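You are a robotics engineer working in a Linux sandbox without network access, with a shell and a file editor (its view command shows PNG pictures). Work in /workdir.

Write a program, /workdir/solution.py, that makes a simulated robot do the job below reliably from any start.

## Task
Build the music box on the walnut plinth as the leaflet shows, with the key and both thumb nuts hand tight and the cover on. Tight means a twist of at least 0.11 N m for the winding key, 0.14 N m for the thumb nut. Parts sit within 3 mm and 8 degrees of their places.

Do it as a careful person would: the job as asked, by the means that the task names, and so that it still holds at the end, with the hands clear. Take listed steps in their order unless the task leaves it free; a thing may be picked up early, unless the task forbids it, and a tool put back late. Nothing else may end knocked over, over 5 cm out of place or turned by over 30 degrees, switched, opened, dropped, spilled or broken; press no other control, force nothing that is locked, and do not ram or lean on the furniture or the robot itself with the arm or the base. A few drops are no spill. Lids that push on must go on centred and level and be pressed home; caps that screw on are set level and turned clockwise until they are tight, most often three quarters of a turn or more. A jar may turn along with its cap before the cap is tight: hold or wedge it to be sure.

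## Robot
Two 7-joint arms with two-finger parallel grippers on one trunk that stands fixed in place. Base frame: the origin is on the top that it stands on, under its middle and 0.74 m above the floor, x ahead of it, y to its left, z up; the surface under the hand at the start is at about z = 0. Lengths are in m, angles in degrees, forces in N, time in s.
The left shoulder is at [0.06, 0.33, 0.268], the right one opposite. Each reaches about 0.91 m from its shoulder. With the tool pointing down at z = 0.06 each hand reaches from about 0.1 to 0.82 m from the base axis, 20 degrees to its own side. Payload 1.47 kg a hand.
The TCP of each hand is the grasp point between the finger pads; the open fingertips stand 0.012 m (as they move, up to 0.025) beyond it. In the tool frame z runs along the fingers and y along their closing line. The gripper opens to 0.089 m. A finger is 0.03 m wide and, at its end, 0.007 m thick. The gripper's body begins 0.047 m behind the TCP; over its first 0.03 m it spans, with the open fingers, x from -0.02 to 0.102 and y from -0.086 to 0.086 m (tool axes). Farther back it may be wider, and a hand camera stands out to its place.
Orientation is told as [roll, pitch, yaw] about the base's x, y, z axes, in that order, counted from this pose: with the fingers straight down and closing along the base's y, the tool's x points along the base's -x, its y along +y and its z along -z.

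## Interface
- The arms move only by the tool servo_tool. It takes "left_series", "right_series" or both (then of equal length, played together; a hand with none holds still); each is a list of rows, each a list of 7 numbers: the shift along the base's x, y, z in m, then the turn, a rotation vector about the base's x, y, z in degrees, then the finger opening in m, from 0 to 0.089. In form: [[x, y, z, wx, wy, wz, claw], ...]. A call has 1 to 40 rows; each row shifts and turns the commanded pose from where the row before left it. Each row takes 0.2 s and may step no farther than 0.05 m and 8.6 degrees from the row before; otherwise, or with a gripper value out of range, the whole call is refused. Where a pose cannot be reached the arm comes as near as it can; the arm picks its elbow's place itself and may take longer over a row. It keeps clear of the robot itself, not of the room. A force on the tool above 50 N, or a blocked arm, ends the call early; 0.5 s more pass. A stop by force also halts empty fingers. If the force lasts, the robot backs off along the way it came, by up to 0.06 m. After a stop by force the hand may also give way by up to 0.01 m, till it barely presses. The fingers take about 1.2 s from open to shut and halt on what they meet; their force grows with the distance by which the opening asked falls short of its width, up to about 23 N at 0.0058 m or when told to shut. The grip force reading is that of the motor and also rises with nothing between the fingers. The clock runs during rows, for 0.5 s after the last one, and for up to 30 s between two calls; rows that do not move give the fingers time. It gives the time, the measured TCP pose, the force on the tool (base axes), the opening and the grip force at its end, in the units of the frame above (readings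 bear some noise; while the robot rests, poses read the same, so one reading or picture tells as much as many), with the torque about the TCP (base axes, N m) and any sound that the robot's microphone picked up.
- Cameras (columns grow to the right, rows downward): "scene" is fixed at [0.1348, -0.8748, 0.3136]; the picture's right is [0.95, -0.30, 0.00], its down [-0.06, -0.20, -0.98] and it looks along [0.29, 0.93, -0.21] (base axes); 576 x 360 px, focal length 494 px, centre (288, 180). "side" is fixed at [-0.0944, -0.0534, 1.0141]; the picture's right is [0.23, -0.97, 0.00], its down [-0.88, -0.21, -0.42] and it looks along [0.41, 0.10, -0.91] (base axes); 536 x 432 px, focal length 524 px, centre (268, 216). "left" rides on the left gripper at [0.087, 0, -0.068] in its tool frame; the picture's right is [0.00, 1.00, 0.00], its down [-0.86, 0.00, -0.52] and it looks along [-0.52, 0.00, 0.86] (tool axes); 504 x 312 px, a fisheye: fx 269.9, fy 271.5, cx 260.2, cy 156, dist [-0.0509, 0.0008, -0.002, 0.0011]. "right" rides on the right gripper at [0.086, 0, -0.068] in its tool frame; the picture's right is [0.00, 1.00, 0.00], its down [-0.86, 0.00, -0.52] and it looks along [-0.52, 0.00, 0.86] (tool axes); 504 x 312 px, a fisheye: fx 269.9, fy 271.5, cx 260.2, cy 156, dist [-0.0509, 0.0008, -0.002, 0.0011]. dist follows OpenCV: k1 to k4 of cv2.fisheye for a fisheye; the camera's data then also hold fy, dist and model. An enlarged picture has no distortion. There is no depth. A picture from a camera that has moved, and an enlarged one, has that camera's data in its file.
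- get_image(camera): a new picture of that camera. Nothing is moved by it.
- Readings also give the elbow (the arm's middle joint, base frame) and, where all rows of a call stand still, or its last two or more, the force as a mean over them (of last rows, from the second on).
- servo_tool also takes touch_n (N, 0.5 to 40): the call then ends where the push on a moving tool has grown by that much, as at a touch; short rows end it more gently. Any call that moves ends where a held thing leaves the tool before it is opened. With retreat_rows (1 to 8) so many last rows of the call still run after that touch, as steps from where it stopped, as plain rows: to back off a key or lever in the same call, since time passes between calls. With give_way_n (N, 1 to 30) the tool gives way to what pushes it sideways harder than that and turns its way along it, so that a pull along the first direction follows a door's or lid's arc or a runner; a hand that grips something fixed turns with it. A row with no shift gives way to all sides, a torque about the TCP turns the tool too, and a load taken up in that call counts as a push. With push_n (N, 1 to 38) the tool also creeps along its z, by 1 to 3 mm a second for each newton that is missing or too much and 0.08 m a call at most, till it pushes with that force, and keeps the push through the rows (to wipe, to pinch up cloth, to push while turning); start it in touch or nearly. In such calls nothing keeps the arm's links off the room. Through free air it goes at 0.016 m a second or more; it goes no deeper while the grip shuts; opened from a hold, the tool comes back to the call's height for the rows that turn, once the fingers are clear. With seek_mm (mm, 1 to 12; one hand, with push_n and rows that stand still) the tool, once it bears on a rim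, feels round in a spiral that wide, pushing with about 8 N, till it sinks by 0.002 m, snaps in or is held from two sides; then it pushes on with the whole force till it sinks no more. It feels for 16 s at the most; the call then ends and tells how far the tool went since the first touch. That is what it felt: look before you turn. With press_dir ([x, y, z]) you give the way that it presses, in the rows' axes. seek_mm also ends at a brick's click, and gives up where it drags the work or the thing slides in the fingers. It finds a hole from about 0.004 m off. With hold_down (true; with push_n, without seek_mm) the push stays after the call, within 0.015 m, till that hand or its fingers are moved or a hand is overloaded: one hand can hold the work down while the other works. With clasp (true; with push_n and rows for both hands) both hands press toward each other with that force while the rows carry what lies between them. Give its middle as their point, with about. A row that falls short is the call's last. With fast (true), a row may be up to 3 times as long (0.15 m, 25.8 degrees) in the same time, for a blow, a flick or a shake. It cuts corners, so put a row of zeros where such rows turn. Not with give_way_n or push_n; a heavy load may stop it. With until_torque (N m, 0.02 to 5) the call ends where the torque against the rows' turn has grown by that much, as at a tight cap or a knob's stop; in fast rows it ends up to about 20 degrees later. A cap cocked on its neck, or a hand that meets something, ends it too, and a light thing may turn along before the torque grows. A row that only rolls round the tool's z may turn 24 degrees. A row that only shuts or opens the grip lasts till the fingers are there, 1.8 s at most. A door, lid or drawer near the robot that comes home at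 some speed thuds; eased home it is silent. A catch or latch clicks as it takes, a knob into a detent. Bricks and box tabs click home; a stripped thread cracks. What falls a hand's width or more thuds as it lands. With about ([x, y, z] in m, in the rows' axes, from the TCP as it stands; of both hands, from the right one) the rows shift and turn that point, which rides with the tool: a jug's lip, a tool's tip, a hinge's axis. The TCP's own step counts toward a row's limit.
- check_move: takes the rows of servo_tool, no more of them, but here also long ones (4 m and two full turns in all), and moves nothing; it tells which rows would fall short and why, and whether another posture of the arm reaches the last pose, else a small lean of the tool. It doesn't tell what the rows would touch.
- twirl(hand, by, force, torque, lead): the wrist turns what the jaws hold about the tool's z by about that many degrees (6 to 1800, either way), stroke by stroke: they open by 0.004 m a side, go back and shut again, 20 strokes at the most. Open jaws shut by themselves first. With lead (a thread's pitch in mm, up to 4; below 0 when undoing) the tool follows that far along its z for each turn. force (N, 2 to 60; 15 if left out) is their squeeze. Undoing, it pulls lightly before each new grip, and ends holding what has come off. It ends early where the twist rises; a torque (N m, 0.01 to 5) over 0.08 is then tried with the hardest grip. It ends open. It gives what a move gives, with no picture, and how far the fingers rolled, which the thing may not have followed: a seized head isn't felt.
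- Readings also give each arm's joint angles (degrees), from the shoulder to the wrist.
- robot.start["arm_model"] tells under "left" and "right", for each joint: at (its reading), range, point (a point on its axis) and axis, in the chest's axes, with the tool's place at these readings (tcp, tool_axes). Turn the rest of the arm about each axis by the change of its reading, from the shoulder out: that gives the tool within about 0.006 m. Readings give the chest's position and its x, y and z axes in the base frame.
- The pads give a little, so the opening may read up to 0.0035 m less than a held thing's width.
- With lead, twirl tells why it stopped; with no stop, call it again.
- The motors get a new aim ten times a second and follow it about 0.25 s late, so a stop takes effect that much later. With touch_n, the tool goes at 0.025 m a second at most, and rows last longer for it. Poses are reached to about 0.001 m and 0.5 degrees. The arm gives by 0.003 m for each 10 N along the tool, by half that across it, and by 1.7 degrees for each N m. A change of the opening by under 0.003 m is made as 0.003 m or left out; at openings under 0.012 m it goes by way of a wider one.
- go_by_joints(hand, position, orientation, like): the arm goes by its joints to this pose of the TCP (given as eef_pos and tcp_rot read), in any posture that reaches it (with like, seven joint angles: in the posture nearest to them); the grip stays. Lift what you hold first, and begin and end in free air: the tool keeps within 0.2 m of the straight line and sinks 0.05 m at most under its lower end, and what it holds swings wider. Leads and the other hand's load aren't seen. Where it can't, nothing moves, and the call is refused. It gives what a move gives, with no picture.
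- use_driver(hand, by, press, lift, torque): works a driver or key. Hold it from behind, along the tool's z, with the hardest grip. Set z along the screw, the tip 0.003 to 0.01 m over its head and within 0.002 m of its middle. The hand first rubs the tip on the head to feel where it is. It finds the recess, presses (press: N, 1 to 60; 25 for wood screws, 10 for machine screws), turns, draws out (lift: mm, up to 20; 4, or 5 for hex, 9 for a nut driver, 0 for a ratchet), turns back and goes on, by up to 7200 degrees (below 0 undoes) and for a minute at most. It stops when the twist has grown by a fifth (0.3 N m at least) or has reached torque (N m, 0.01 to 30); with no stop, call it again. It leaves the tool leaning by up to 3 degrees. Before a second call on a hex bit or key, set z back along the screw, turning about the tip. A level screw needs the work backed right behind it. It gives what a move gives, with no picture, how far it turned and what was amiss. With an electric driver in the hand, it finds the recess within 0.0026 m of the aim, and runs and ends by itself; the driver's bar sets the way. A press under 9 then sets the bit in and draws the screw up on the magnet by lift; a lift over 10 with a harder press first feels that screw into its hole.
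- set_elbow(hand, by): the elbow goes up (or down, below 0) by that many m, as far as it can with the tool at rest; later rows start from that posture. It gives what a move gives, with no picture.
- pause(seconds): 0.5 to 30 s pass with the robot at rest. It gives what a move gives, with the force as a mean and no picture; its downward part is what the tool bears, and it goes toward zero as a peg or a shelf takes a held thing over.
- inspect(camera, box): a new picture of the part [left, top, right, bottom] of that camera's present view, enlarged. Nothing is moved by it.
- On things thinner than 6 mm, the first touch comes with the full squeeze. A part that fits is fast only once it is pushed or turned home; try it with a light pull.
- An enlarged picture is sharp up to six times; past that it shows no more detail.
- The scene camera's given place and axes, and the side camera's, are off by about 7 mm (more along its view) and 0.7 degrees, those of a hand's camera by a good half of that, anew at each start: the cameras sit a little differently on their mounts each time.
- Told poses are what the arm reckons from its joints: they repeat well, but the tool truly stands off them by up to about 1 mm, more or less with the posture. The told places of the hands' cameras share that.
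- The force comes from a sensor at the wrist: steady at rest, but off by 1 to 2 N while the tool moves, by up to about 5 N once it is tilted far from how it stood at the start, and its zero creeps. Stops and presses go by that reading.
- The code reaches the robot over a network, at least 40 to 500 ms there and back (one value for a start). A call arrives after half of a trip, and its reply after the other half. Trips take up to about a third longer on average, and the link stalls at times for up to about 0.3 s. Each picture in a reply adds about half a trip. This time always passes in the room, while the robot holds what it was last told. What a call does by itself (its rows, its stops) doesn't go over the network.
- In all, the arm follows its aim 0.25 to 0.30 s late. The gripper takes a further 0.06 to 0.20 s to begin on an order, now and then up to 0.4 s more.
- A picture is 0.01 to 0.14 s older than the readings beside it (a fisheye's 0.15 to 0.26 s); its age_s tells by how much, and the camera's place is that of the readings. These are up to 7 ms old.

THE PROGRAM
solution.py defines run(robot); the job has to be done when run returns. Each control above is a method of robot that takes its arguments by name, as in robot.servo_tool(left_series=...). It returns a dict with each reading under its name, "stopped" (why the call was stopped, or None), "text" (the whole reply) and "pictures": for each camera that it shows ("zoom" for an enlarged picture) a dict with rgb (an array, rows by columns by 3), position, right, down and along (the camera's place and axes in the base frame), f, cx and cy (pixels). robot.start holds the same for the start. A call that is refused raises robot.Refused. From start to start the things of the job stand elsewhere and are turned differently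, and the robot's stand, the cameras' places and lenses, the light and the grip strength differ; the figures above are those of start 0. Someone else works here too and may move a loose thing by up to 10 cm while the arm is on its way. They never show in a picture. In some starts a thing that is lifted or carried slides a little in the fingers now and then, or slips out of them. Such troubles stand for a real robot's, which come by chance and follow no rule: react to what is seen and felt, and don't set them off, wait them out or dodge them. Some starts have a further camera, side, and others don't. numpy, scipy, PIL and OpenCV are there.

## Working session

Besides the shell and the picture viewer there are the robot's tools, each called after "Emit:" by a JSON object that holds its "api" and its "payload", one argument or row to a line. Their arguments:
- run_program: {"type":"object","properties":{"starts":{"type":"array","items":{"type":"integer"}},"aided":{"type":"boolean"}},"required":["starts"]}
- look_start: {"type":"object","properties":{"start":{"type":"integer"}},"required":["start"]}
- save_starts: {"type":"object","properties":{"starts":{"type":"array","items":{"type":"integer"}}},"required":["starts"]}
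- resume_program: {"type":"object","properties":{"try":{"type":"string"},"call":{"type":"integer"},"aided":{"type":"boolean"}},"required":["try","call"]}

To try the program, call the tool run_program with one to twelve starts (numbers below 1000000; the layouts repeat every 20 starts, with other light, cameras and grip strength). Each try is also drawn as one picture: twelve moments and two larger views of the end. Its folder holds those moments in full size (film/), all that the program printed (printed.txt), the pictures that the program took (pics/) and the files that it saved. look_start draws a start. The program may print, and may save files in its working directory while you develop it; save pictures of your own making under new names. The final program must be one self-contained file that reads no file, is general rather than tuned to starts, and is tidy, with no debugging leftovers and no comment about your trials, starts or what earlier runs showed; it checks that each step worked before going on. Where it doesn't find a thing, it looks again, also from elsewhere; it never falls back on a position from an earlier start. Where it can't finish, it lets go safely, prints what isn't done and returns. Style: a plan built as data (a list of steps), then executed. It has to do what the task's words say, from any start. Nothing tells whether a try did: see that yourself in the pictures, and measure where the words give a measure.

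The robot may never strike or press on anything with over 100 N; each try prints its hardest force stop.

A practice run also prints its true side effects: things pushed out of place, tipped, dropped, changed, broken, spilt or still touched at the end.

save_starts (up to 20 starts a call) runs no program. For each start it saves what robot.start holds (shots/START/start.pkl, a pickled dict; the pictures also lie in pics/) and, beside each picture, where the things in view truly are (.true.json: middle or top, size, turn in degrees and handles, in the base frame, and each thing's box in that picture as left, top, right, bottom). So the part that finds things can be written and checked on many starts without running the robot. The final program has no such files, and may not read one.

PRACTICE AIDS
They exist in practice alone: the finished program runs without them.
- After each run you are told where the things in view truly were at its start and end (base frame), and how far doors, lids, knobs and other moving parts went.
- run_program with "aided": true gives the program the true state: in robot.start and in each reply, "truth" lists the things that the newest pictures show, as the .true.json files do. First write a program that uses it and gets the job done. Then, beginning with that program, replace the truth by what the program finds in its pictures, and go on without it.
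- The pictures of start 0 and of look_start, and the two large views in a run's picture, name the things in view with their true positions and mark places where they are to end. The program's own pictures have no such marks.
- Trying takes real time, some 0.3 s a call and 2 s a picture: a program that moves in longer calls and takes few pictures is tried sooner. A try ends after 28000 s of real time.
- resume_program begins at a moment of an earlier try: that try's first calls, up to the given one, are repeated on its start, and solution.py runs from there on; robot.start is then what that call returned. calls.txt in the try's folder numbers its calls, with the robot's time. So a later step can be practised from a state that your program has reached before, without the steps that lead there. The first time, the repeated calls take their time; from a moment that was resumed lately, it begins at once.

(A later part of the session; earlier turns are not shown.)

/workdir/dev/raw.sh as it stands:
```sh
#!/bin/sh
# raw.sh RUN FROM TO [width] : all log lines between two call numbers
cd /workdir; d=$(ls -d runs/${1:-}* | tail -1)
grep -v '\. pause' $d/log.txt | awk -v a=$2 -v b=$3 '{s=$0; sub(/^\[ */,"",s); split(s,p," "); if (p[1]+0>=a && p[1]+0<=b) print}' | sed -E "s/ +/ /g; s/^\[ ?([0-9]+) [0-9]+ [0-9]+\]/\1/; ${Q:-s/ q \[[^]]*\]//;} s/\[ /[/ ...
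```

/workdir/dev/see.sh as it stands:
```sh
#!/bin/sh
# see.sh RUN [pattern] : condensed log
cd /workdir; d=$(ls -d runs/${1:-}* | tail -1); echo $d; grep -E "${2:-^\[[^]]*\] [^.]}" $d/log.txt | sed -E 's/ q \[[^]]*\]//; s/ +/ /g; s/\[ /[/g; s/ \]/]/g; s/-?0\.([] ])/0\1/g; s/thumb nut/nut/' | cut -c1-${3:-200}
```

```bash
cd /workdir && sh dev/see.sh 041_start350 '\] (!|==|PLAN|SEAT|STUDY|load|track|STOCK|   found)' 190 | awk '/mounting the second/{f=1} f' | head -70
```

```text
[609 1285 1775] == mounting the second nut
[615 1295 1784] STOCK [612, 615]
[621 1304 1793] STUDY second nut 0.66 [209.5 -409.7 7.6] [-0.3 0 -178.4] moved 0.5 ERR [-0.5 0.2 -0.4] yaw -88 tilt 0/0 [618, 621]
[621 1304 1802] PLAN second nut [('r', 22, 'tilt 15'), ('r', 22, 'tilt 15')]
[626 1325 1816] track second nut 0.78 moved [-0.1 0 0] [-0.1 -0.1 0] ERR [-0.6 0.2 -0.4] yaw -127 tilt 0/0
[629 1328 1818] track second nut 0.78 moved [0.1 -0.2 0] [-0.1 0 0] ERR [-0.5 0 -0.4] yaw -127 tilt 0/0
[632 1333 1823] !! While mounting the second nut: the second thumb nut slipped out of the fingers.
[632 1333 1823] == mounting the second nut
[640 1345 1835] STOCK [637, 640]
[640 1345 1835] found second nut 0.24 [208.6 -422.6 8.3] [-14.8 -15.6 2.4] ERR [1.2 -1.4 -1.3] yaw 76 tilt 21/63
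[646 1357 1846] !STUDY second nut 0.27 [210.5 -427.7 12.3] [-44.3 -31.9 8.8] moved 2.0 ERR [1.2 -3. -0.2] yaw 83 tilt 53/63 [643, 646]
[652 1367 1856] STOCK [649, 652]
[652 1367 1856] ! missing second nut
[658 1377 1867] STOCK [655, 658]
[658 1377 1867] found second nut 0.34 [205.3 -413.6 4.6] [29.7 -5.3 -2.1] ERR [-0.5 1. -5.6] yaw 72 tilt 30/63
[664 1388 1876] STUDY second nut 0.32 [198.7 -415.3 5.] [31.9 7.5 6.1] moved 4.6 ERR [-4.8 -0.9 -5.5] yaw 80 tilt 33/63 [661, 664]
[664 1388 1877] PLAN second nut [('r', 22, 'tilt 25'), ('r', 22, 'tilt 7')]
[669 1398 1884] !track second nut 0.12 moved [1.1 0.6 0.1] [-0.1 0.1 0.1] ERR [-3.7 -0.3 -5.4] yaw -178 tilt 33/63
[670 1401 1886] !! While mounting the second nut: the second thumb nut is not where it was.
[670 1401 1886] == mounting the second nut
[678 1413 1895] STOCK [675, 678]
[684 1425 1904] !STUDY second nut 0.24 [202.8 -426.8 29.1] [166.2 -29.2 106.3] moved 9.8 ERR [-1.3 -3.1 3.5] yaw -180 tilt 148/63 [681, 684]
[690 1435 1914] STOCK [687, 690]
[690 1435 1914] ! missing second nut
[696 1446 1925] STOCK [693, 696]
[696 1446 1925] ! missing second nut
[702 1457 1934] STOCK [699, 702]
[727 1494 1971] STOCK [699, 702, 705, 708, 711, 714, 718, 721, 724, 727]
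[727 1494 1971] ! missing second nut
[733 1511 1982] STOCK [730, 733]
[760 1554 2025] STOCK [730, 733, 737, 740, 743, 746, 751, 754, 757, 760]
[760 1554 2025] ! missing second nut
[760 1554 2026] !! While mounting the second nut: the second thumb nut is not found.
[760 1554 2026] == mounting the second nut
[767 1576 2043] STOCK [764, 767]
[767 1576 2043] ! missing second nut
[773 1591 2056] STOCK [770, 773]
[773 1591 2056] ! missing second nut
[779 1605 2069] STOCK [776, 779]
[779 1605 2069] ! missing second nut
[785 1618 2079] STOCK [782, 785]
[811 1659 2123] STOCK [782, 785, 788, 791, 794, 797, 802, 805, 808, 811]
[811 1659 2123] ! missing second nut
[817 1677 2136] STOCK [814, 817]
[844 1720 2178] STOCK [814, 817, 821, 824, 827, 830, 835, 838, 841, 844]
[844 1720 2178] ! missing second nut
[844 1720 2179] !! While mounting the second nut: the second thumb nut is not found.
[844 1720 2179] == mounting the second nut
[852 1744 2197] STOCK [849, 852]
[852 1744 2197] ! missing second nut
[858 1758 2209] STOCK [855, 858]
[858 1758 2209] found second nut 0.22 [201.5 -426.3 24.1] [25.7 -15.6 -3.2] ERR [-5.9 -11.1 13.9] yaw 71 tilt 30/63
[864 1771 2219] !STUDY second nut 0.23 [207.9 -424.6 3.] [-21.4 -11. 2.3] moved 23.6 ERR [1.2 -2.3 -6.8] yaw 76 tilt 24/63 [861, 864]
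[870 1783 2231] STOCK [867, 870]
[870 1783 2231] ! missing second nut
[876 1797 2242] STOCK [873, 876]
[903 1839 2283] STOCK [873, 876, 879, 882, 885, 888, 893, 896, 899, 903]
[903 1839 2283] found second nut 0.23 [193. -413.8 30.6] [72.2 -84.1 93.6] ERR [-3.3 3. 12.9] yaw 168 tilt 88/63
[910 1863 2300] !STUDY second nut 0.16 [196.7 -438.2 18.8] [11.2 -89.3 -123.8] moved 18.3 ERR [-4.8 -10.9 0.9] yaw -50 tilt 89/63 [907, 910]
[916 1872 2308] STOCK [913, 916]
[941 1914 2348] STOCK [913, 916, 919, 922, 925, 928, 932, 935, 938, 941]
[941 1914 2348] ! missing second nut
[941 1914 2348] !! While mounting the second nut: the second thumb nut is not found.
[941 1914 2348] == mounting the second nut
[949 1937 2366] STOCK [946, 949]
[949 1937 2366] ! missing second nut
[955 1948 2377] STOCK [952, 955]
[955 1948 2377] ! missing second nut
[961 1961 2388] STOCK [958, 961]
[961 1961 2388] ! missing second nut
```

```bash
cd /workdir && for s in 343 346 351 358 342; do sh dev/see.sh 041_start$s '\] !|leant|blocked' 150 | head -14; done
```

```text
runs/041_start343
[90 192 476] ! stale governor ERR [-5.7 -1. -17.1] yaw 0 tilt 162/0
[94 205 487] !like right [67 2 0 126 0 51 -113] got [54 2 13 126 -1 52 -113]
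[143 299 589] ! stale governor ERR [-5.7 -1. -17.1] yaw 0 tilt 162/0
[200 425 814] ! stale governor ERR [-5.7 -1. -17.1] yaw 0 tilt 162/0
[204 433 820] !like right [71 -3 0 140 0 43 71] got [61 -3 10 140 1 43 71]
[207 437 825] !like right [73 -3 0 140 0 43 73] got [62 -3 11 140 1 44 72]
[304 590 977] ! stale governor ERR [-5.7 -1. -17.1] yaw 0 tilt 162/0
[359 713 1105] ! stale governor ERR [-5.7 -1. -17.1] yaw 0 tilt 162/0
[436 872 1293] !REFUSED go_by_joints right [49 -31 0 167 15 53 -132] 
[436 872 1294] !REFUSED go_by_joints right [72 -34 -26 167 -2 51 -118] 
[436 872 1296] !REFUSED go_by_joints right [25 -34 27 165 31 58 -145] 
[617 1499 2120] !SEAT second nut [-1.9 5.3 0.5] [-0.5 0.3 -6.7]
[695 1640 2261] !! The music box is built.
runs/041_start346
[41 92 365] !like left [39 -2 0 134 3 63 8] got [50 -2 -11 134 2 63 8]
[93 182 471] ! moved governor 0.30 [169.3 234.1 0.2] [1.3 -2.4 93.2] ERR [0.7 0.4 0.2] yaw 179 tilt 3/0
[357 633 999] !track cylinder 0.01 moved [-0.2 0.1 0] [0 0 0.1] ERR [23.5 -17.9 -0.4] yaw -58 tilt 0/172
[358 636 1001] !! While mounting the cylinder: the cylinder is not where it was.
[366 646 1014] ! moved cylinder 0.46 [325.5 -304.6 19.1] [-12.2 0.3 -64.3] ERR [-0.5 0.4 0.1] yaw -0 tilt 12/172
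[625 1241 1706] !REFUSED go_by_joints right [29 -30 28 162 -1 50 111] 
[625 1241 1707] !REFUSED go_by_joints right [56 -30 0 160 -17 57 123] 
[744 1577 2104] !! The music box is built.
runs/041_start351
[92 199 484] ! stale second nut ERR [-202.9 363.8 15.2] yaw -58 tilt 82/0
[93 206 489] !like right [75 -4 0 135 0 50 -45] got [64 -5 10 135 1 50 -46]
[147 307 608] ! stale second nut ERR [-202.9 363.8 15.2] yaw -58 tilt 82/0
[190 413 786] !like left [64 2 0 133 0 46 -146] got [53 2 11 133 0 46 -146]
[198 424 798] ! stale second nut ERR [-202.9 363.8 15.2] yaw -58 tilt 82/0
[206 451 827] !like right [49 0 0 137 0 43 26] got [61 0 -12 137 0 44 26]
[221 472 845] !REFUSED go_by_joints right [30 -1 0 146 90 45 -134] 
[267 546 917] !like left [79 -1 -16 131 0 49 153] got [55 0 8 131 0 49 153]
[273 558 926] !like left [71 1 -6 130 0 50 -86] got [51 1 13 130 0 49 -85]
[276 564 931] !like left [64 3 0 131 0 45 49] got [51 4 12 131 -1 46 49]
[338 676 1051] ! stale second nut ERR [-202.9 363.8 15.2] yaw -58 tilt 82/0
[395 791 1165] ! stale second nut ERR [-202.9 363.8 15.2] yaw -58 tilt 82/0
[446 889 1261] ! stale second nut ERR [-202.9 363.8 15.2] yaw -58 tilt 82/0
runs/041_start358
[4 3 4] !CAL right 0.26 [0 0 0] [0 0 0]
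[96 172 471] ! moved governor 0.36 [269.9 246.5 5.8] [-11.1 74.8 121.] ERR [-5.2 6.6 -6.9] yaw -14 tilt 75/0
[149 266 574] ! moved governor 0.43 [263.5 251.5 0.6] [5. 0.4 135.6] ERR [0.5 0.6 0.5] yaw 1 tilt 5/0
[736 1479 2044] !! The music box is built.
runs/041_start342
[94 177 465] ! stale governor ERR [0.6 1.2 10.2] yaw -179 tilt 4/0
[151 269 583] ! moved governor 0.31 [99.5 174.8 0] [0 -0.4 -155.4] ERR [0.6 -0.1 0] yaw -179 tilt 0/0
[219 414 815] !track winding key 0.02 moved [-0.3 0.3 0.1] [0 0 0] ERR [-30 -87.9 0.5] yaw 179 tilt 106/105
[220 417 817] !! While mounting the winding key: the winding key is not where it was.
[228 427 828] ! moved winding key 0.53 [262.1 172.7 15.6] [103.4 -0.1 99.4] ERR [0 0.5 -0.1] yaw 0 tilt 103/105
[255 486 881] !REFUSED go_by_joints right [31 -2 0 145 87 43 -131] 
[432 767 1162] !REFUSED go_by_joints left [20 -52 50 162 33 82 157] 
[433 771 1164] !REFUSED go_by_joints left [20 -52 50 162 33 82 157] 
[434 773 1165] !REFUSED go_by_joints left [20 -52 50 162 33 82 157] 
[435 774 1166] !REFUSED go_by_joints left [20 -52 50 162 33 82 157] 
[436 775 1167] !REFUSED go_by_joints left [20 -52 50 162 33 82 157] 
[437 777 1169] !REFUSED go_by_joints left [20 -52 50 162 33 82 157] 
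[438 778 1170] !REFUSED go_by_joints left [20 -52 50 162 33 82 157] 
```

```bash
cd /workdir && sh dev/raw.sh 041_start350 621 640 200; ls runs/041_start350/f06[234]*; sh dev/raw.sh 041_start342 428 445 200
```

```text
621 STUDY second nut 0.66 [209.5 -409.7 7.6] [-0.3 0 -178.4] moved 0.5 ERR [-0.5 0.2 -0.4] yaw -88 tilt 0/0 [618 621]
621 PLAN second nut [('r' 22 'tilt 15') ('r' 22 'tilt 15')]
622 . go_by r -> [214. -413. 120.5] [-0.2 -15.2 143.4] F [0.4 -1.1 0.7] Tz 0.0 w 88.8 room 68 
623 . servo r 1 [0 0 0 0 0 0] -> [214. -413. 120.4] [-0.2 -15.2 143.4] F [0.4 -1.2 0.8] Tz 0.0 w 31.9 room 68 
624 . servo r 12 [0 0 -54. 0 0 0] {t6} -> [213.7 -413. 67.1] [-0.2 -15.3 143.4] F [0.5 -1.0 0.0] Tz 0.01 w 31.9 room 62 
626 track second nut 0.78 moved [-0.1 0 0] [-0.1 -0.1 0] ERR [-0.6 0.2 -0.4] yaw -127 tilt 0/0
627 . servo r 6 [0 0 -22. 0 0 0] {t6} -> [213.2 -413. 44.9] [-0.2 -15.3 143.4] F [0.4 -1.1 0.4] Tz 0.01 w 31.9 room 56 
629 track second nut 0.78 moved [0.1 -0.2 0] [-0.1 0 0] ERR [-0.5 0 -0.4] yaw -127 tilt 0/0
630 . servo r 5 [0 0 -4. 0 0 0] {t4.0} -> [213.6 -413. 41.5] [-0.2 -15.2 143.4] F [0.5 -1.1 0.1] Tz 0.0 w 31.9 room 56 
631 . servo r 1 [0 0 0 0 0 0] -> [213.6 -413.1 41.5] [-0.2 -15.2 143.4] F [0.5 -1.5 0.2] Tz 0.0 w 21.6 room 56 
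632 . servo r 6 [0 0 20 0 0 0] {t12} -> [213.6 -413.3 60.9] [-0.2 -15.2 143.4] F [0.7 -0.8 -0.3] Tz 0.02 w 0.0 room 60 STOP 6 (right hand): the held thing left the tool; the comma
632 !! While mounting the second nut: the second thumb nut slipped out of the fingers.
632 == mounting the second nut
633 . servo r 5 [0 0 72. 0 0 0] -> [213.2 -412.9 133.] [-0.2 -15.2 143.4] F [0.2 -0.8 0.2] Tz 0.0 w 0.0 room 69 
634 . go_by r -> [262.9 -410.8 264.2] [0.1 11.9 180.0] F [0.4 -0.5 -0.4] Tz 0.04 w 0.0  
635 . servo r 1 [0 0 0 0 0 0] -> [262.8 -410.7 264.4] [0.0 11.9 179.9] F [0.4 -0.3 -0.2] Tz 0.04 w 88.8  
638 . go_by r -> [206.9 -404.3 269.2] [0.1 22.1 -60.1] F [0.5 -0.4 0.1] Tz 0.04 w 88.8 room 55 
640 STOCK [637 640]
640 found second nut 0.24 [208.6 -422.6 8.3] [-14.8 -15.6 2.4] ERR [1.2 -1.4 -1.3] yaw 76 tilt 21/63
runs/041_start350/f0621_study_second_thumb_nut.jpg
runs/041_start350/f0626_track_second_thumb_nut.jpg
runs/041_start350/f0629_track_second_thumb_nut.jpg
runs/041_start350/f0640_stock0.jpg
runs/041_start350/f0646_study_second_thumb_nut.jpg
428 STOCK [425 428]
429 . servo l 3 [0 0 29. 0 0 0] -> [97.6 129.1 275.4] [-0.3 12.1 90.0] F [-0.2 0.5 0.2] Tz 0.0 w 88.9 room 1 
430 . go_by l -> [146.3 146.6 121.8] [-0.2 -15.1 149.9] F [0.5 0.2 0.0] Tz 0.02 w 88.9 room 53 
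432 !REFUSED go_by_joints left [20 -52 50 162 33 82 157] 
433 . go_by l -> [220.3 59.9 170.7] [0.0 -0.1 -146.7] F [-0.1 0.8 -0.1] Tz -0.01 w 88.9 room 23 
433 !REFUSED go_by_joints left [20 -52 50 162 33 82 157] 
434 . go_by l -> [220.6 60.3 170.6] [0.0 -0.1 -105.7] F [-0.2 0.5 -0.2] Tz -0.01 w 88.9 room 23 
434 !REFUSED go_by_joints left [20 -52 50 162 33 82 157] 
435 . go_by l -> [220.7 60.3 170.3] [0.0 -0.1 -74.3] F [-0.1 0.6 -0.1] Tz 0.0 w 88.9 room 63 
435 !REFUSED go_by_joints left [20 -52 50 162 33 82 157] 
436 . go_by l -> [220.7 60.1 170.3] [0.0 -0.1 -74.7] F [0.0 0.7 0.0] Tz 0.0 w 88.9 room 25 
436 !REFUSED go_by_joints left [20 -52 50 162 33 82 157] 
437 . go_by l -> [220.2 60.2 170.6] [0.0 0.1 -58.9] F [-0.1 0.3 -0.2] Tz -0.01 w 88.9 room 64 
437 !REFUSED go_by_joints left [20 -52 50 162 33 82 157] 
438 . go_by l -> [300.6 200.2 170] [0.2 0.0 -36.5] F [-0.2 0.2 0.1] Tz -0.01 w 88.9 room 43 
438 !REFUSED go_by_joints left [20 -52 50 162 33 82 157] 
439 . go_by l -> [300.5 200.3 300.7] [0.0 -0.2 -32.8] F [-0.3 0.3 -0.1] Tz -0.01 w 88.9 room 60 
439 !REFUSED go_by_joints left [20 -52 50 162 33 82 157] 
440 . go_by l -> [220.4 59.3 300.5] [0.3 0.1 -58.3] F [-0.2 0.7 -0.2] Tz 0.0 w 88.9 room 37 
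440 !REFUSED go_by_joints left [20 -52 50 162 33 82 157] 
441 . go_by l -> [117.5 176.8 122.9] [-0.1 20.1 -0.2] F [0.7 0.3 0.1] Tz 0.01 w 88.9 room 16 
443 STUDY governor 0.55 [99.6 174.6 -0.2] [-0.9 -0.1 24.7] moved 0.2 ERR [0.4 -0.2 -0.2] yaw 1 tilt 1/0 [432 443]
443 PLAN governor [('r' 26 'tilt 1') ('r' 26 'tilt 0')]
444 . go_by l -> [400.5 19.8 299.9] [0.0 0.1 60.7] F [-0.3 0.6 0.2] Tz 0.0 w 88.9  
445 . go_by l -> [449.2 252.1 538.7] [-8.8 -1.5 175.2] F [0.0 0.2 -0.4] Tz 0.0 w 88.9 room 53 
```

View /workdir/runs/041_start350/f0646_study_second_thumb_nut.jpg

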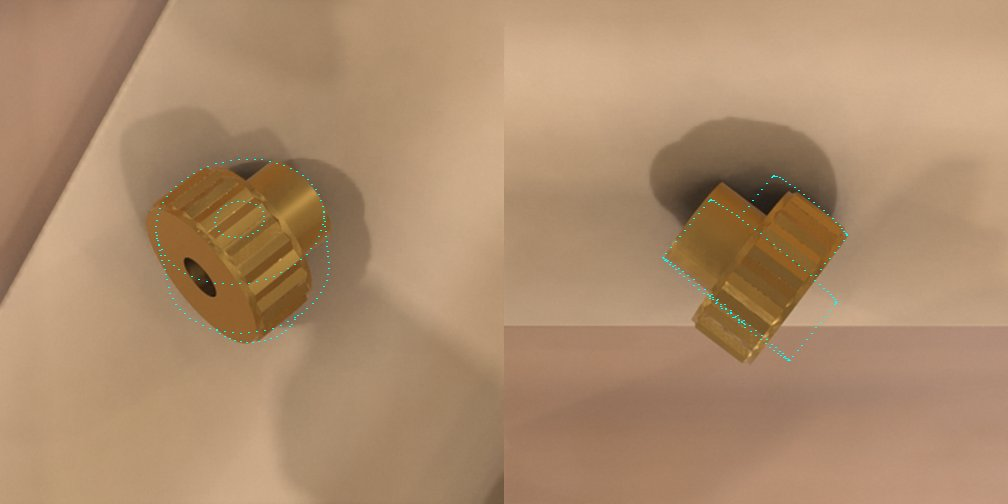

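```bash
cd /workdir && cat src/c_parts.py
```

```text
# ---------------------------------------------------------------------------
# The parts of the music box and what stands round them (mm)
# ---------------------------------------------------------------------------

STUDS = ((-14, -21), (36, -21))
ARBOR = (-54, 8)
ALONG_X, ALONG_Y = (2, 0, 1), (0, 2, 1)


def peg(radius, zs, at):
    return lathe([(radius, zs[0]), (radius, zs[1] - 1), (radius - 1, zs[1])], 'steel', at)


def fork(x, y, foot, slot, stuff):
    prongs = [[(y + s * u, slot + v) for u, v in ((3, 0), (8, 0), (8, 10), (5.6, 10), (3, 6))] for s in (1, -1)]
    return [block((x - 2, x + 2), (y - 8, y + 8), (foot, slot), stuff)] + [
        prism(prong, (x - 2, x + 2), stuff, ALONG_X) for prong in prongs]


def rectangle(x, y, z):
    return [(x, y, z), (-x, y, z), (-x, -y, z), (x, -y, z)]


def plinth_shape():
    platform = Solid([rectangle(81, 41, 18), rectangle(81, 41, 22), rectangle(79, 39, 24)], 'walnut')
    return Shape([pillow(95, 55, (3, 18), 3, 'walnut'), platform] + [peg(3, (24, 60), at) for at in STUDS], spacing=1.5)


def bedplate_shape():
    solids = [block((-75, 75), (-29, 29), (0, 6), 'brass'), block((-23.9, 45.9), (-27.9, -14.1), (6, 10.8), 'brass'),
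              peg(3, (6, 30), ARBOR), peg(2, (6, 14), (66, 1)), peg(2, (6, 14), (66, 15))]
    solids += fork(-30, 12, 6, 19, 'brass') + fork(52, 12, 6, 19, 'brass')
    return Shape(solids, [hole(3.4, 10.8, at) for at in STUDS] + [hole(3.4, 0, at, -1) for at in STUDS], 1.2)


def barrel_shape():
    return Shape([lathe([(17, 0), (17, 3)], 'brass'), lathe([(16.55, 3), (16.55, 16)], 'steel')],
                 [hole(4.15, 16), hole(4.15, 0, facing=-1)], 0.7)


def key_shape():
    wing = np.array([(0, 10.05), (5.3, 10.05), (15, 12.7), (16.6, 14.6), (16.6, 19.6), (15.6, 21.7), (13.2, 22.7), (0, 19.6)])
    return Shape([lathe([(6, 0), (6, 10)], 'brass')] + [
        prism(wing * (s, 1), (-2.4, 2.4), 'brass', ALONG_Y, True) for s in (1, -1)], [hole(3.9, 0, facing=-1)], 0.5)


def cylinder_shape():
    pieces = [([(10.8, -32), (10.8, 34.6)], 'brass'), ([(12.3, -35), (12.3, -32)], 'steel'),
              ([(4, -38), (4, 38)], 'brass'), ([(2, -44), (2.5, -43.5), (2.5, 43.5), (2, 44)], 'steel')]
    return Shape([lathe(profile, stuff, axes=ALONG_X) for profile, stuff in pieces], spacing=0.8)


def governor_shape():
    return Shape([block((-6.9, 6.9), (-12.9, 12.9), zs, 'blue') for zs in ((0, 9.85), (10.15, 19.6))] + [
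        lathe([(1.5, 19.6), (1.5, 34)], 'steel'), block((-1, 1), (-10.9, 10.9), (24, 32.6), 'brass')], spacing=0.7)


def comb_shape():
    return Shape([block((-34.82, 34.82), (-6.8, 6.8), (0, 10), 'steel'), block((-29.9, 32.9), (6.8, 20.7), (8.5, 10), 'steel')],
                 [hole(3.55, z, (x, 0), facing) for x in (-25, 25) for z, facing in ((10, 1), (0, -1))])


def nut_shape():
    return Shape([lathe([(6.5, 0), (6.5, 8)], 'brass'), lathe([(11.05, 8), (11.05, 18)], 'brass')],
                 [hole(3.25, 18), hole(3.5, 0, facing=-1)], 0.5)


def cover_shape():
    shell = Solid([oblong(85, 45, 4, 0), oblong(85, 45, 4, 59), oblong(84.2, 44.2, 3.5, 61), oblong(82, 42, 2, 62)], 'clear', True)
    knob = [lathe([(4.8, 62), (4.8, 67)], 'brass'), lathe([(8.9, 67), (8.9, 75), (7, 77)], 'brass')]
    inner_rim = np.array(rectangle(82.5, 42.5, 0)) * MM, np.array([-Y, X, Y, -X])
    return Shape([shell] + knob, [inner_rim])


def movement_board_shape():
    rails = [block((x - 5, x + 5), (24, 72), (8, 17), 'board') for x in (-53, 53)]
    return Shape([block((-100, 100), (-95, 95), (0, 8), 'board'), lathe([(11, 8), (11, 12)], 'board', (66, -48))] + rails,
                 [hole(7, 12, (66, -48))], 2)


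def cover_board_shape():
    solids = [block((-110, 110), (-115, 115), (0, 8), 'board'), block((26, 90), (-35, -21), (8, 16), 'board')]
    return Shape(solids + fork(-86, -22, 8, 21, 'board') + fork(-4, -22, 8, 21, 'board'), spacing=2)


def leaflet_shape():
    return Shape([prism([(-96, 4), (-92.3, 4), (56.2, 263.5), (53.3, 265)], (-210, 210), 'paper', ALONG_X)], spacing=4, grain=3)


def turns(axis, count):
    return [turn(axis * 360 * k / count) for k in range(count)]


def lying(rotvec, height):
    return shift(Z * height * MM) @ turn(rotvec)


@dataclass(eq=False)
class Grip:
    """The fingers close along 'across' on the point 'at', which lies aside of the pads' middle by one of 'asides'.
    Their tips reach 'depth' past it (all in mm). A poor grip has a cost."""
    at: tuple
    across: np.ndarray
    width: float
    depth: float
    cost: float = 0
    asides: tuple = (0, 4, -4, 8, -8, 11, -11)


@dataclass(eq=False)
class Kind:
    """A shape, how it is gripped, the turns that leave it the same, the ways it can lie on a flat,
    and the least score at which it counts as seen, which is lower where its edges are faint."""
    shape: Shape
    grips: list = ()
    axis: np.ndarray = None
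    folds: int = 1
    rests: tuple = (np.eye(4),)
    plain: float = 0.28

    @property
    def twins(self):
        return turns(Z if self.axis is None else self.axis, self.folds)

    @property
    def all_rests(self):
        """The ways it can lie on a flat, with each side up that looks the same."""
        return [rest @ twin for rest in self.rests for twin in self.twins[::self.folds if rest is UPRIGHT else max(1, self.folds // 12)]]

    @property
    def floors(self):
        """The heights (mm) that it may lie at; what is not to be gripped stands flat on the table."""
        return (0, 8, 15, 24, 31) if self.grips else (0,)

    @property
    def lookalikes(self):
        """The turns that leave its outline much the same."""
        rotvecs = np.outer((90, 180, 270), Z) if not self.grips else 180 * np.eye(3) if len(self.rests) > 1 else [180 * Z]
        return [np.eye(4)] + [turn(rotvec, self.shape.middle) for rotvec in rotvecs]


ROUND = 24
UPRIGHT = np.eye(4)
LEAFLET = Kind(leaflet_shape())
PLINTH = Kind(plinth_shape(), plain=0.2)
BEDPLATE = Kind(bedplate_shape(), [Grip((2 + x, 0, 3), Y, 58, 2.3, abs(x) / 4) for x in (0, 26, -26, 48, -48)])
BARREL = Kind(barrel_shape(), [Grip((0, 0, 10), Y, 33, 6)], Z, ROUND, (UPRIGHT, lying(X * 180, 16), lying(Y * 90, 17)))
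KEY = Kind(key_shape(), [Grip((0, 0, 17), Y, 5, 5), Grip((0, 0, 15), X, 34, 4), Grip((0, 0, 5), X, 12, 5)],
           Z, 2, (UPRIGHT, lying(X * 105, 8.4)))
CYLINDER = Kind(cylinder_shape(), [Grip((0, 0, 0), Y, 22, 8), Grip((-15, 0, 0), Y, 22, 8, 3, (0, 8, -8)),
                                   Grip((18, 0, 0), Y, 22, 8, 3, (0, 8, -8)), Grip((0, 0, 8), X, 70, 3.2, 7, (0,))],
                X, ROUND, (lying(Y * 0, 11), lying(Y * 12, 19), lying(Y * -12, 19)))
GOVERNOR = Kind(governor_shape(), [Grip((0, 0, 13), Y, 26, 7), Grip((0, 0, 13), X, 14, 7, 2), Grip((0, 0, 17), Y, 26, 6, 2, (0,)),
                                   Grip((0, 0, 0), Y, 26, 7, 2, (8, -8)), Grip((0, 0, 0), X, 14, 7, 2, (8, -8))],
                Z, 2, (UPRIGHT, lying(Y * 90, 7), lying(X * 90, 13)))
COMB = Kind(comb_shape(), [Grip((0, 0, 5.5), X, 70, 4.5), Grip((0, 0, 10), X, 70, 4, 5, (0,)),
                           Grip((0, 0, 0), X, 70, 4, 2, (0, 11.3, -11.3))],
            rests=(UPRIGHT, lying(X * 180, 10), lying(X * 90, 6.8)))
NUT = Kind(nut_shape(), [Grip((0, 0, 14), Y, 22, 4.5), Grip((0, 0, 2), Y, 13, 4.5, 2, (0, 10.3, -10.3))],
           Z, ROUND, (UPRIGHT, lying(X * 180, 18), lying(Y * 90, 11)))
COVER = Kind(cover_shape(), [Grip((0, 0, 72), across, 18, 7.5) for across in (Y, X)], Z, 2, plain=0.23)

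# Everything on the table, in the order in which it is searched for: large things first.
KINDS = {'leaflet': LEAFLET, 'plinth': PLINTH, 'bedplate': BEDPLATE, 'cover': COVER, 'comb': COMB,
         'cylinder': CYLINDER, 'spring barrel': BARREL, 'first thumb nut': NUT, 'second thumb nut': NUT, 'winding key': KEY,
         'governor': GOVERNOR, 'cover board': Kind(cover_board_shape()), 'movement board': Kind(movement_board_shape())}

ARM_FOOT = Shape([lathe([(62, 0), (62, 10)], 'robot'), lathe([(48, 10), (45, 150)], 'robot')], spacing=3)
ROBOT_FEET = [(ARM_FOOT, shift((0.06, 0.33, 0))), (ARM_FOOT, shift((0.06, -0.33, 0))),
              (Shape([lathe([(50, 0), (50, 45)], 'robot')], spacing=3), np.eye(4))]


def fingertip(opening):
    """How far the fingertips stand beyond the TCP at this opening (both in mm)."""
    return np.interp(opening, (0, 14, 22, 33, 45, 58, 70, 89), (24.4, 25, 25, 24.6, 23.7, 21.4, 18.9, 12))


@functools.lru_cache(None)
def gripper_shape(opening):
    """The gripper in the tool frame at an opening in whole mm. Its camera does not hide things from itself."""
    pad, tip = opening / 2, fingertip(opening)
    out, back = (np.interp(opening, (0, 20, 58, 89), v) for v in ((50, 58, 74, 86), (-46, -48, -56, -66)))
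    solids = [Solid([rectangle(20, 48, -47), rectangle(37, 50, -140), rectangle(40, 40, -190)], 'robot'),
              block((-56, -30), (-18, 18), (-115, -75), 'robot'),
              prism([(96, -62), (109, -85), (85, -101), (35, -130), (35, -118), (71, -76)], (-14, 14), 'clear', ALONG_Y)]
    for s in (1, -1):
        link = [(pad, tip - 40), (pad + 17, tip - 42), (out, back), (out, back - 12), (45, -92), (0.75 * pad, -50)]
        solids += [block((-15.3, 15.3), (s * pad, s * (pad + 7)), (tip - 40, tip), 'robot'),
                   block((-14, 14), (s * (pad + 7), s * (pad + 13)), (tip - 42, tip - 15), 'robot'),
                   prism(cv2.convexHull(np.float32(link))[:, 0] * (s, 1), (-16, 16), 'robot', ALONG_X)]
    return Shape(solids, spacing=2.5)


def open_fingers_shape():
    """The outline of the wide open fingers in the tool frame: pads, plates and ribs."""
    layers = ((14.4, -25.6, 10.9, 44.4, 47.5), (15, -28.6, 12.35, 47.5, 52.1), (7, -28.6, -1.9, 52.1, 59.1))
    shape = Shape([prism([(x, z + (back + tip) / 2) for x, z, _ in oblong(half, (tip - back) / 2, 2, 0)],
                         (s * inner, s * outer), 'robot', ALONG_Y) for half, back, tip, inner, outer in layers for s in (1, -1)],
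                  spacing=0.7)
    shape.crease[:] = False
    return shape


OPEN_FINGERS = open_fingers_shape()
```

```bash
cd /workdir && cat src/e_find.py; sed -n 20,60p dev/ds.py
```

```text
# ---------------------------------------------------------------------------
# Searching views from above for a kind of thing
# ---------------------------------------------------------------------------

# The range of each stuff's red-over-green and green-over-blue tones, counted from those of the grey fingers.
STUFFS = {'brass': ((-0.2, 1.5), (0.39, 3)), 'steel': ((-0.25, 0.03), (-0.2, 0.05)), 'blue': ((-2, -0.14), (-2, -0.16)),
          'walnut': ((0.15, 1), (-0.05, 0.13)), 'board': ((0.08, 0.18), (0.17, 0.28)), 'paper': ((-0.06, 0.06), (-0.03, 0.06))}
SLANTS = 8


def likeness(tones, stuff):
    """How well the tones suit a stuff, from 0 to 1; glare may be any metal."""
    low, high = np.array(STUFFS[stuff], np.float32).T
    beyond = np.maximum(low - tones[..., 1:], tones[..., 1:] - high).max(-1)
    glare = np.clip((tones[..., 0] - 5.35) * 5, 0, 0.7) * (stuff in ('brass', 'steel'))
    return np.maximum(np.clip(1 - beyond / 0.1, 0, 1), glare)


def stuff_score(shape, T, views, others=()):
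    """How well the views' colours suit what the shape is made of."""
    votes = {}
    for view in views:
        for stuff, points in shape.bodies(apply(inverse(T), view.eye)):
            points = apply(T, points)
            uv = view.project(points)[0]
            uv = uv[view.inside(uv) & view.unblocked(points, others)]
            if len(uv):
                votes.setdefault(stuff, []).extend(likeness(sample(view.smooth(1), uv[None]), stuff)[0])
    return sum(np.mean(v) * len(v) ** 0.5 for v in votes.values()) / (sum(len(v) ** 0.5 for v in votes.values()) + 0.1)


class Chart:
    """The edges, by their slant, and the colours of some views, carried onto level planes at any height."""

    def __init__(self, views, grain=1):
        self.cell, self.storey = 2 * MM * grain, 4 * MM * grain
        self.views, self.sheets, self.layers = views, [self.sheet(view) for view in views], {}
        self.low = np.min([low for low, _ in self.sheets], 0)
        self.size = np.max([np.int_((low - self.low) / self.cell) + channels[0].shape for low, channels in self.sheets], 0)

    def sheet(self, view):
        """A view as if it looked straight down on the table: its corner, and its channels with what is seen last."""
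        outline = view.on_level(view.size * np.array([(0, 0), (0, 1), (1, 0), (1, 1)]), 0)[:, :2]
        low, high = np.maximum(outline.min(0), view.eye[:2] - 0.4), np.minimum(outline.max(0), view.eye[:2] + 0.4)
        xs, ys = np.meshgrid(*(np.arange(a, b, self.cell / 2) for a, b in zip(low, high)), indexing='ij')
        ground = np.stack([xs, ys, 0 * xs], -1)
        uv = view.project(ground)[0]
        tones = sample(view.smooth(np.clip(0.3 * self.cell * view.f / view.eye[2], 1, 4)), uv)
        seen = view.inside(uv[::6, ::6], 4)
        seen[seen] = view.unblocked(ground[::6, ::6][seen])
        seen = np.kron(ndimage.binary_erosion(seen, border_value=1), np.ones((6, 6), np.float32))[:len(xs), :xs.shape[1]]
        gx, gy = np.gradient(tones, axis=(0, 1))
        double = ((gx + 1j * gy) ** 2).sum(-1)
        strength = np.abs(double) / (np.abs(double) + 0.02 ** 2)
        channels = []
        for slant in np.arange(SLANTS) * 2 * np.pi / SLANTS:
            response = np.float32(strength * np.maximum(0, np.cos(np.angle(double) - slant)) ** 2)
            response = cv2.GaussianBlur(response, (0, 0), 1)
            channels.append(1.5 * (response - cv2.blur(response, (21, 21))))
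        channels += [likeness(tones, stuff) for stuff in STUFFS] + [1]
        return low, [np.array((c * seen)[::2, ::2], np.float32) for c in channels]

    def layer(self, height, channel):
        if (height, channel) not in self.layers:
            total = np.zeros(self.size, np.float32)
            for view, (low, channels) in zip(self.views, self.sheets):
                scale = view.eye[2] / max(0.03, view.eye[2] - height * self.storey)
                x, y = (view.eye[:2] + scale * (self.low - view.eye[:2]) - low) / self.cell
                total += cv2.warpAffine(channels[channel], np.array([(scale, 0, y), (0, scale, x)]), tuple(self.size[::-1]),
                                        flags=cv2.INTER_LINEAR | cv2.WARP_INVERSE_MAP)
            self.layers[height, channel] = total if channel == -1 else np.int16(200 * total / np.maximum(self.layer(height, -1), 0.9))
        return self.layers[height, channel]

    def mean(self, points, channels):
        """For each cell, the mean of what the channels show at the points, were they counted from that cell."""
        total = np.zeros(self.size, np.int16)
        cells = np.round(points / (self.cell, self.cell, self.storey)).astype(int)
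        for (i, j, height), channel in zip(cells.tolist(), channels):
            n, m = self.size - (abs(i), abs(j))
            if n > 0 and m > 0:
                total[max(0, -i):, max(0, -j):][:n, :m] += self.layer(height, channel)[max(0, i):, max(0, j):][:n, :m]
        return total / np.float32(200 * max(1, len(points)))

    def guesses(self, kind, count, likelihood):
        """The likeliest poses at which a kind's outline and colours fit."""
        best, which, poses = np.full(self.size, -1, np.float32), np.zeros(self.size, int), []
        for rest in kind.rests:
            points, tangents, body, stuffs, halo = template(kind, rest)
            upright = kind.axis is not None and abs(rest[2, :3] @ kind.axis) > 0.99
            around = int(np.clip(np.pi * kind.shape.radius / self.cell, 24, 240))
            for yaw, floor in itertools.product(np.arange(0, 360 / (kind.folds if upright else 1), 360 / around), kind.floors):
                T = shift(Z * floor * MM) @ turn(Z * yaw)
                slants = np.round((np.arctan2(tangents[:, 1], tangents[:, 0]) + np.radians(yaw + 90)) * SLANTS / np.pi).astype(int)
                standing_out = self.mean(apply(T, body), stuffs) * (1 - 0.7 * self.mean(apply(T, halo), [max(stuffs, key=stuffs.count)] * len(halo)))
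                score = self.mean(apply(T, points), slants % SLANTS) * (0.2 + standing_out)
                which[score > best] = len(poses)
                best = np.maximum(best, score)
                poses.append(T @ rest)
        peaks = np.argwhere(best == ndimage.maximum_filter(best, 5))
        found = [(best[i, j], shift((*(self.low + self.cell * np.array([i, j])), 0)) @ poses[which[i, j]])
                 for i, j in peaks[np.argsort(-best[tuple(peaks.T)])[:10 * count]]]
        return [T for _, T in sorted(found, key=lambda f: -f[0] * likelihood(f[1]))[:count]]


def template(kind, rest):
    """A resting thing seen from above: edge points and their directions, inner points and their channels, and points round it."""
    shape, eye = kind.shape, apply(inverse(rest), 2 * Z)
    index = shape.visible(eye)
    tangents = shape.tangents[index] @ rest[:3, :3].T
    length = np.cumsum(shape.weights[index] * np.linalg.norm(tangents[:, :2], axis=1) ** 2)
    chosen = np.searchsorted(length, np.linspace(0, length[-1], 90, endpoint=False))
    inner = [(point, SLANTS + list(STUFFS).index(stuff)) for stuff, points in shape.bodies(eye) for point in points]
    body, channels = zip(*inner[::1 + len(inner) // 25])
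    corners = apply(rest, shape.corners)
    outline = cv2.convexHull(np.float32((corners[:, None, :2] + circle(6, 0, corners=8)[:, :2] * MM).reshape(-1, 2)))[:, 0]
    along = np.cumsum(np.linalg.norm(outline - np.roll(outline, 1, 0), axis=1))
    halo = [np.interp(np.arange(16) * along[-1] / 16, along, c, period=along[-1]) for c in outline.T]
    halo = np.column_stack(halo + [np.full(16, corners[:, 2].min())])
    return apply(rest, shape.points[index[chosen]]), tangents[chosen], apply(rest, body), channels, halo


def merit(shape, T, views, others):
    """How well the views bear out a shape at a pose, by edges and by colours; 0 where it would float or lie in a thing."""
    body = apply(T, np.vstack([points for _, points, _ in shape.inner_points]))
    buried = np.any([other.hull.distance(apply(inverse(P), body)) < 0 for other, P in others] + [body[:, 2] < -2 * MM], 0)
    afloat = apply(T, shape.corners)[:, 2].min() > 0.025 and all(gap(shape, T, other, P) > 9 * MM for other, P in others)
    if buried.mean() > 0.3 or afloat:
        return 0.0
    return (edge_score(shape, T, views, others) * (0.25 + 0.75 * stuff_score(shape, T, views, others))
            * min(1.0, 2 * in_sight(shape, T, views, others)))


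def leeway(kind):
    """The prior on a roughly known pose."""
    return stiffness(5, 8) if kind.grips else stiffness((5 * kind.shape.grain, 5 * kind.shape.grain, 0.1), (0.01, 0.01, 6))


def refined(kind, starts, views, others):
    """(merit, pose) of a kind of thing, fitted to the views from each of the starting poses, the best first."""
    shape, found = kind.shape, []
    for T in starts:
        middle = apply(T, shape.middle)
        near = [v for v in views if v.inside(v.project(middle)[0], -v.f * shape.radius / v.eye[2])]
        T = fit(shape, T, near, (6, 4, 3, 2, 1.5, 1, 0.7), leeway(kind), others)
        found.append((merit(shape, T, near, others), T))
    return sorted(found, key=lambda f: -f[0])


def turned_right(kind, T, views, others):
    """The merit and the pose of whichever of a pose's lookalikes fits best."""
    return refined(kind, [T @ lookalike for lookalike in kind.lookalikes], views, others)[0]
    def cast(s,h):
        if not hasattr(s,'casts'): s.casts={}
        if h not in s.casts:
            hi=int(h=='right'); C=[c for c in sorted(s.meta) if s.meta[c]['hand']==h]; m=s.meta[C[0]]; l=s.meta[C[-1]]
            v=View(dict(m,rgb=np.array(Image.open(m['path']).convert('RGB'))),inverse(l['hands'][hi][1])@l['camera'],np.zeros(3),[])
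            s.casts[h]=np.median(sample(v.smooth(3),v.project(OPEN_FINGERS.inner_points[0][1])[0][None])[0],0)*(0,1,1)
        return s.casts[h]
    def view(s,call):
        m=s.meta[call]; v=View(dict(m,rgb=np.array(Image.open(m['path']).convert('RGB'))),m['camera']@s.tune.get(m['hand'],np.eye(4)),m['cast'] if 'cast' in m else s.cast(m['hand']),[(gripper_shape(w),T) for w,T,_,_ in m['hands']]); v.call=call; return v
    def views(s,calls): return [s.view(c) for c in calls]
    def bench(s,call=None):
        b=Bench(FakeRobot(s.dir))
        if call:
            for n,v in s.meta[call]['things'].items(): t=b.things[n]; t.pose,t.known,t.mounted=v
        return b
def err(truth,t,T=None):
    T=t.pose if T is None else T
    m=apply(T,{'plinth':[0,0,.03],'leaflet':[0,0,.1325]}.get(t.name,t.shape.middle)); c=[x for x in truth if x['name']==TRUE.get(t.name,t.name)]
    if not c: return np.zeros(3),0,0
    x=min(c,key=lambda x:np.linalg.norm(m-x['centre'])); yaw=np.degrees(np.arctan2(T[1,0],T[0,0])); k=t.kind
    per=360/(k.folds if k.axis is Z else 1); dy=0 if per<20 else (yaw-x['yaw']+per/2)%per-per/2
    return (m-x['centre'])/MM,dy,0 if k is CYLINDER else angle(T[:3,2],Z)-x['tilt']
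def overlay(v,items,im=None,col=(0,255,255)):
    im=v.rgb.copy() if im is None else im
    for sh,T in items:
        i=sh.visible(apply(inverse(T),v.eye)); P=apply(T,sh.points[i]); P=P[v.unblocked(P)][::2]; uv=v.project(P)[0]
        for x,y in np.round(uv[v.inside(uv,1)]).astype(int): im[y,x]=col; im[y,x+1]=col
    return im
def sheet(ims,cols,path='/workdir/pics/t.png',scale=1):
    h=max(i.shape[0] for i in ims); w=max(i.shape[1] for i in ims); rows=-(-len(ims)//cols); S=np.zeros((rows*h,cols*w,3),np.uint8)
    for k,i in enumerate(ims): S[k//cols*h:k//cols*h+i.shape[0],k%cols*w:k%cols*w+i.shape[1]]=i if i.ndim==3 else i[...,None]
    Image.fromarray(cv2.resize(S,None,fx=scale,fy=scale,interpolation=cv2.INTER_AREA)).save(path)
DATA=[100,101,102,103,104,105,106,108,111,113,116,119]
```

```bash
cd /workdir && cat src/d_fit.py
```

```text
# ---------------------------------------------------------------------------
# Pictures, and fitting shapes to their edges
# ---------------------------------------------------------------------------

class View:
    """An undistorted picture, the camera's pose and colour cast, and the things (shape, pose) that block its sight."""

    def __init__(self, picture, camera, cast, blockers):
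        self.rgb, self.f = picture['rgb'], picture['f']
        self.centre = np.array([picture['cx'], picture['cy']]) - 0.5
        self.size = np.array(self.rgb.shape[1::-1])
        self.camera, self.blockers = camera, list(blockers)
        r, g, b = cv2.split(np.log(self.rgb.astype(np.float32) + 12))
        self.tones = cv2.merge([0.3 * r + 0.55 * g + 0.15 * b, 1.6 * (r - g), 1.1 * (g - b)]) - np.float32(cast)
        self.blurred = {}

    @property
    def eye(self):
        return self.camera[:3, 3]

    def project(self, points):
        c = (points - self.eye) @ self.camera[:3, :3]
        depth = np.maximum(c[..., 2], 1e-3)
        return self.centre + self.f * c[..., :2] / depth[..., None], depth

    def rays(self, uv):
        c = (np.asarray(uv, float) - self.centre) / self.f
        return np.concatenate([c, np.ones_like(c[..., :1])], -1) @ self.camera[:3, :3].T

    def on_level(self, uv, z):
        rays = self.rays(uv)
        return self.eye + rays * ((z - self.eye[2]) / np.minimum(rays[..., 2:], -1e-3))

    def inside(self, uv, margin=3):
        return ((uv > margin) & (uv < self.size - 1 - margin)).all(-1)

    def unblocked(self, points, others=()):
        free = np.ones(len(points), bool)
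        for shape, T in itertools.chain(self.blockers, others):
            if free.any():
                back = inverse(T)
                free[free] = ~shape.opaque.hides(apply(back, points[free]), apply(back, self.eye), 0.3 * MM)
        return free

    def smooth(self, sigma):
        sigma = round(2 * sigma) / 2
        if sigma not in self.blurred:
            self.blurred[sigma] = cv2.GaussianBlur(self.tones, (0, 0), sigma)
        return self.blurred[sigma]


def sample(image, uv):
    return cv2.remap(image, uv.astype(np.float32), None, cv2.INTER_LINEAR, borderMode=cv2.BORDER_REPLICATE)


class Edges:
    """The picture's edges found across each visible edge point of a shape, within reach (m) of it."""

    def __init__(self, view, shape, T, reach, others=(), most=500):
        index = shape.visible(apply(inverse(T), view.eye))
        inside = view.inside(view.project(apply(T, shape.points[index]))[0])
        index = index[inside][::1 + inside.sum() // most]
        unblocked = view.unblocked(apply(T, shape.points[index]), others)
        self.share = inside.mean() * unblocked.mean() if len(index) else 0.0
        index = index[unblocked]
        points = apply(T, shape.points[index])
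        uv, depth = view.project(points)
        along = view.project(points + 1e-4 * shape.tangents[index] @ T[:3, :3].T)[0] - uv
        foreshortened = np.linalg.norm(along, axis=1) * depth / (1e-4 * view.f)
        self.view, self.index, self.points, self.uv = view, index, points, uv
        self.weights = shape.weights[index] * np.minimum(1, foreshortened)
        along = unit(along)
        self.across = along[:, ::-1] * (1, -1)
        self.pixel = depth / view.f
        if not len(index):
            self.offsets = self.strength = np.zeros((0, 1))
            self.gradient, self.step = np.zeros((0, 3)), 1
            return
        c = (uv - view.centre) / view.f
        self.gradient = np.column_stack([self.across, -(self.across * c).sum(1)]) @ view.camera[:3, :3].T
        self.step = step = max(1.0, reach / np.median(self.pixel) / 9)
        half = int(np.clip(reach / np.median(self.pixel) / step, 4, 9)) + 2
        ticks = np.arange(-half, half + 1) * step
        line = uv[:, None] + ticks[:, None] * self.across[:, None]
        image = view.smooth(max(1.0, 0.7 * step))
        left, mid, right = (sample(image, line + s * step * along[:, None]) for s in (-1.5, 0, 1.5))
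        profile = (left + mid + right) / 3
        rise = np.linalg.norm(profile[:, 2:] - profile[:, :-2], axis=-1)
        aslant = np.linalg.norm(right - left, axis=-1)[:, 2:-2] / 1.5
        before, here, after = rise[:, :-2], rise[:, 1:-1], rise[:, 2:]
        peak = (here > before) & (here >= after) & view.inside(line[:, 2:-2], 1)
        nudge = 0.5 * (before - after) / np.minimum(before - 2 * here + after, -1e-9)
        self.offsets = (ticks[2:-2] + step * np.where(peak, nudge, 0)) * self.pixel[:, None]
        self.strength = peak * here ** 2 / (here ** 2 + 0.05 ** 2) * np.exp(-(aslant / (0.45 * here + 1e-6)) ** 2)

    def jacobian(self, about):
        """How the points move across their edges with a shift and a turn (rad) about a point."""
        return np.hstack([self.gradient, np.cross(self.points - about, self.gradient)])

    def match(self, moved, sigma):
        """The likeliest offset of each edge, once the points have moved so far, and the trust in it."""
        sigma = np.maximum(sigma, 0.6 * self.pixel)[:, None]
        w = self.strength * np.exp(-0.5 * ((self.offsets - moved[:, None]) / sigma) ** 2)
        total = w.sum(1)
        return (w * self.offsets).sum(1) / (total + 1e-9), self.weights * total / (total + 0.25)

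    def support(self, grain):
        sigma = grain * np.maximum(0.3 * MM, 0.8 * self.pixel)[:, None]
        return (self.strength * np.exp(-0.5 * (self.offsets / sigma) ** 2)).max(1)


def twist(step, about):
    return shift(step[:3]) @ turn(np.degrees(step[3:]), about)


def stiffness(shifts, turns, axes=np.eye(3)):
    """A prior on a pose from its spreads (mm, degrees) along and about the given axes."""
    spread = np.concatenate([np.broadcast_to(shifts, 3) * MM, np.radians(np.broadcast_to(turns, 3))])
    rotate = np.kron(np.eye(2), axes)
    return rotate @ np.diag(spread ** -2.0) @ rotate.T


EDGE_NOISE = 0.8 * MM


def best_step(found, jacobians, prior, drift, reach):
    """The change of some unknowns that brings the edge points nearest to the edges found."""
    step = np.zeros(len(prior))
    for sigma in reach * np.array([0.6, 0.5, 0.4, 0.3, 0.25, 0.2, 0.2]):
        H, g = prior.copy(), -prior @ drift
        for edges, J in zip(found, jacobians):
            target, trust = edges.match(J @ step, sigma)
            trust = trust / EDGE_NOISE ** 2
            H += J.T @ (J * trust[:, None])
            g += J.T @ (target * trust)
        step = np.linalg.solve(H, g)
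    return step


def fit(shape, T, views, reaches, prior, others=()):
    """Moves a shape from pose T onto the edges in the views, looking so many mm to each side in turn."""
    anchor = T
    for reach in np.array(reaches) * MM * shape.grain:
        about = apply(T, shape.middle)
        found = [Edges(view, shape, T, reach, others) for view in views]
        step = best_step(found, [edges.jacobian(about) for edges in found], prior, offset(anchor, T, shape.middle), reach)
        T = twist(step, about) @ T
    return T


def fit_camera(sights, others):
    """Moves a camera on its mount, and some shapes, until all its views agree; tells the move in the camera's axes.

    A sight is a shape, its pose, the prior on that and the views that show it."""
    shapes, poses, priors, views = map(list, zip(*sights))
    prior, moved = linalg.block_diag(stiffness(3, 0.5), *priors), np.eye(4)
    for reach in np.array((6, 4, 3, 2, 1.5, 1, 1)) * MM:
        found, jacobians, middles = [], [], [apply(T, shape.middle) for shape, T in zip(shapes, poses)]
        for k, (shape, T) in enumerate(zip(shapes, poses)):
            for view in views[k]:
                found.append(Edges(view, shape, T, reach, [other for other in others if other[0] is not shape]))
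                J = np.zeros((len(found[-1].points), len(prior)))
                J[:, :6] = -found[-1].jacobian(view.eye) @ np.kron(np.eye(2), view.camera[:3, :3])
                J[:, 6 * k + 6:6 * k + 12] = found[-1].jacobian(middles[k])
                jacobians.append(J)
        drift = np.pad(offset(np.eye(4), moved, np.zeros(3)), (0, len(prior) - 6))
        steps = best_step(found, jacobians, prior, drift, reach).reshape(-1, 6)
        poses = [twist(step, middle) @ T for step, middle, T in zip(steps[1:], middles, poses)]
        moved = moved @ twist(steps[0], np.zeros(3))
        for view in set().union(*views):
            view.camera = view.camera @ twist(steps[0], np.zeros(3))
    return moved


def edge_score(shape, T, views, others=()):
    """The share of the shape's visible edges that the views bear out."""
    found = [Edges(v, shape, T, 0.9 * MM * shape.grain ** 2, others) for v in views]
    total = sum(e.weights.sum() for e in found)
    return sum(e.support(shape.grain) @ e.weights for e in found) / (total + 5)


def in_sight(shape, T, views, others=()):
    """How much of a shape's outline the views could show, added up."""
    return sum(Edges(v, shape, T, MM, others, 100).share for v in views)


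def offset(A, B, point):
    """The shift of a point of a thing, and the thing's turn (rad), from pose A to pose B."""
    return np.concatenate([apply(B, point) - apply(A, point), np.radians(turn_between(A, B))])
```

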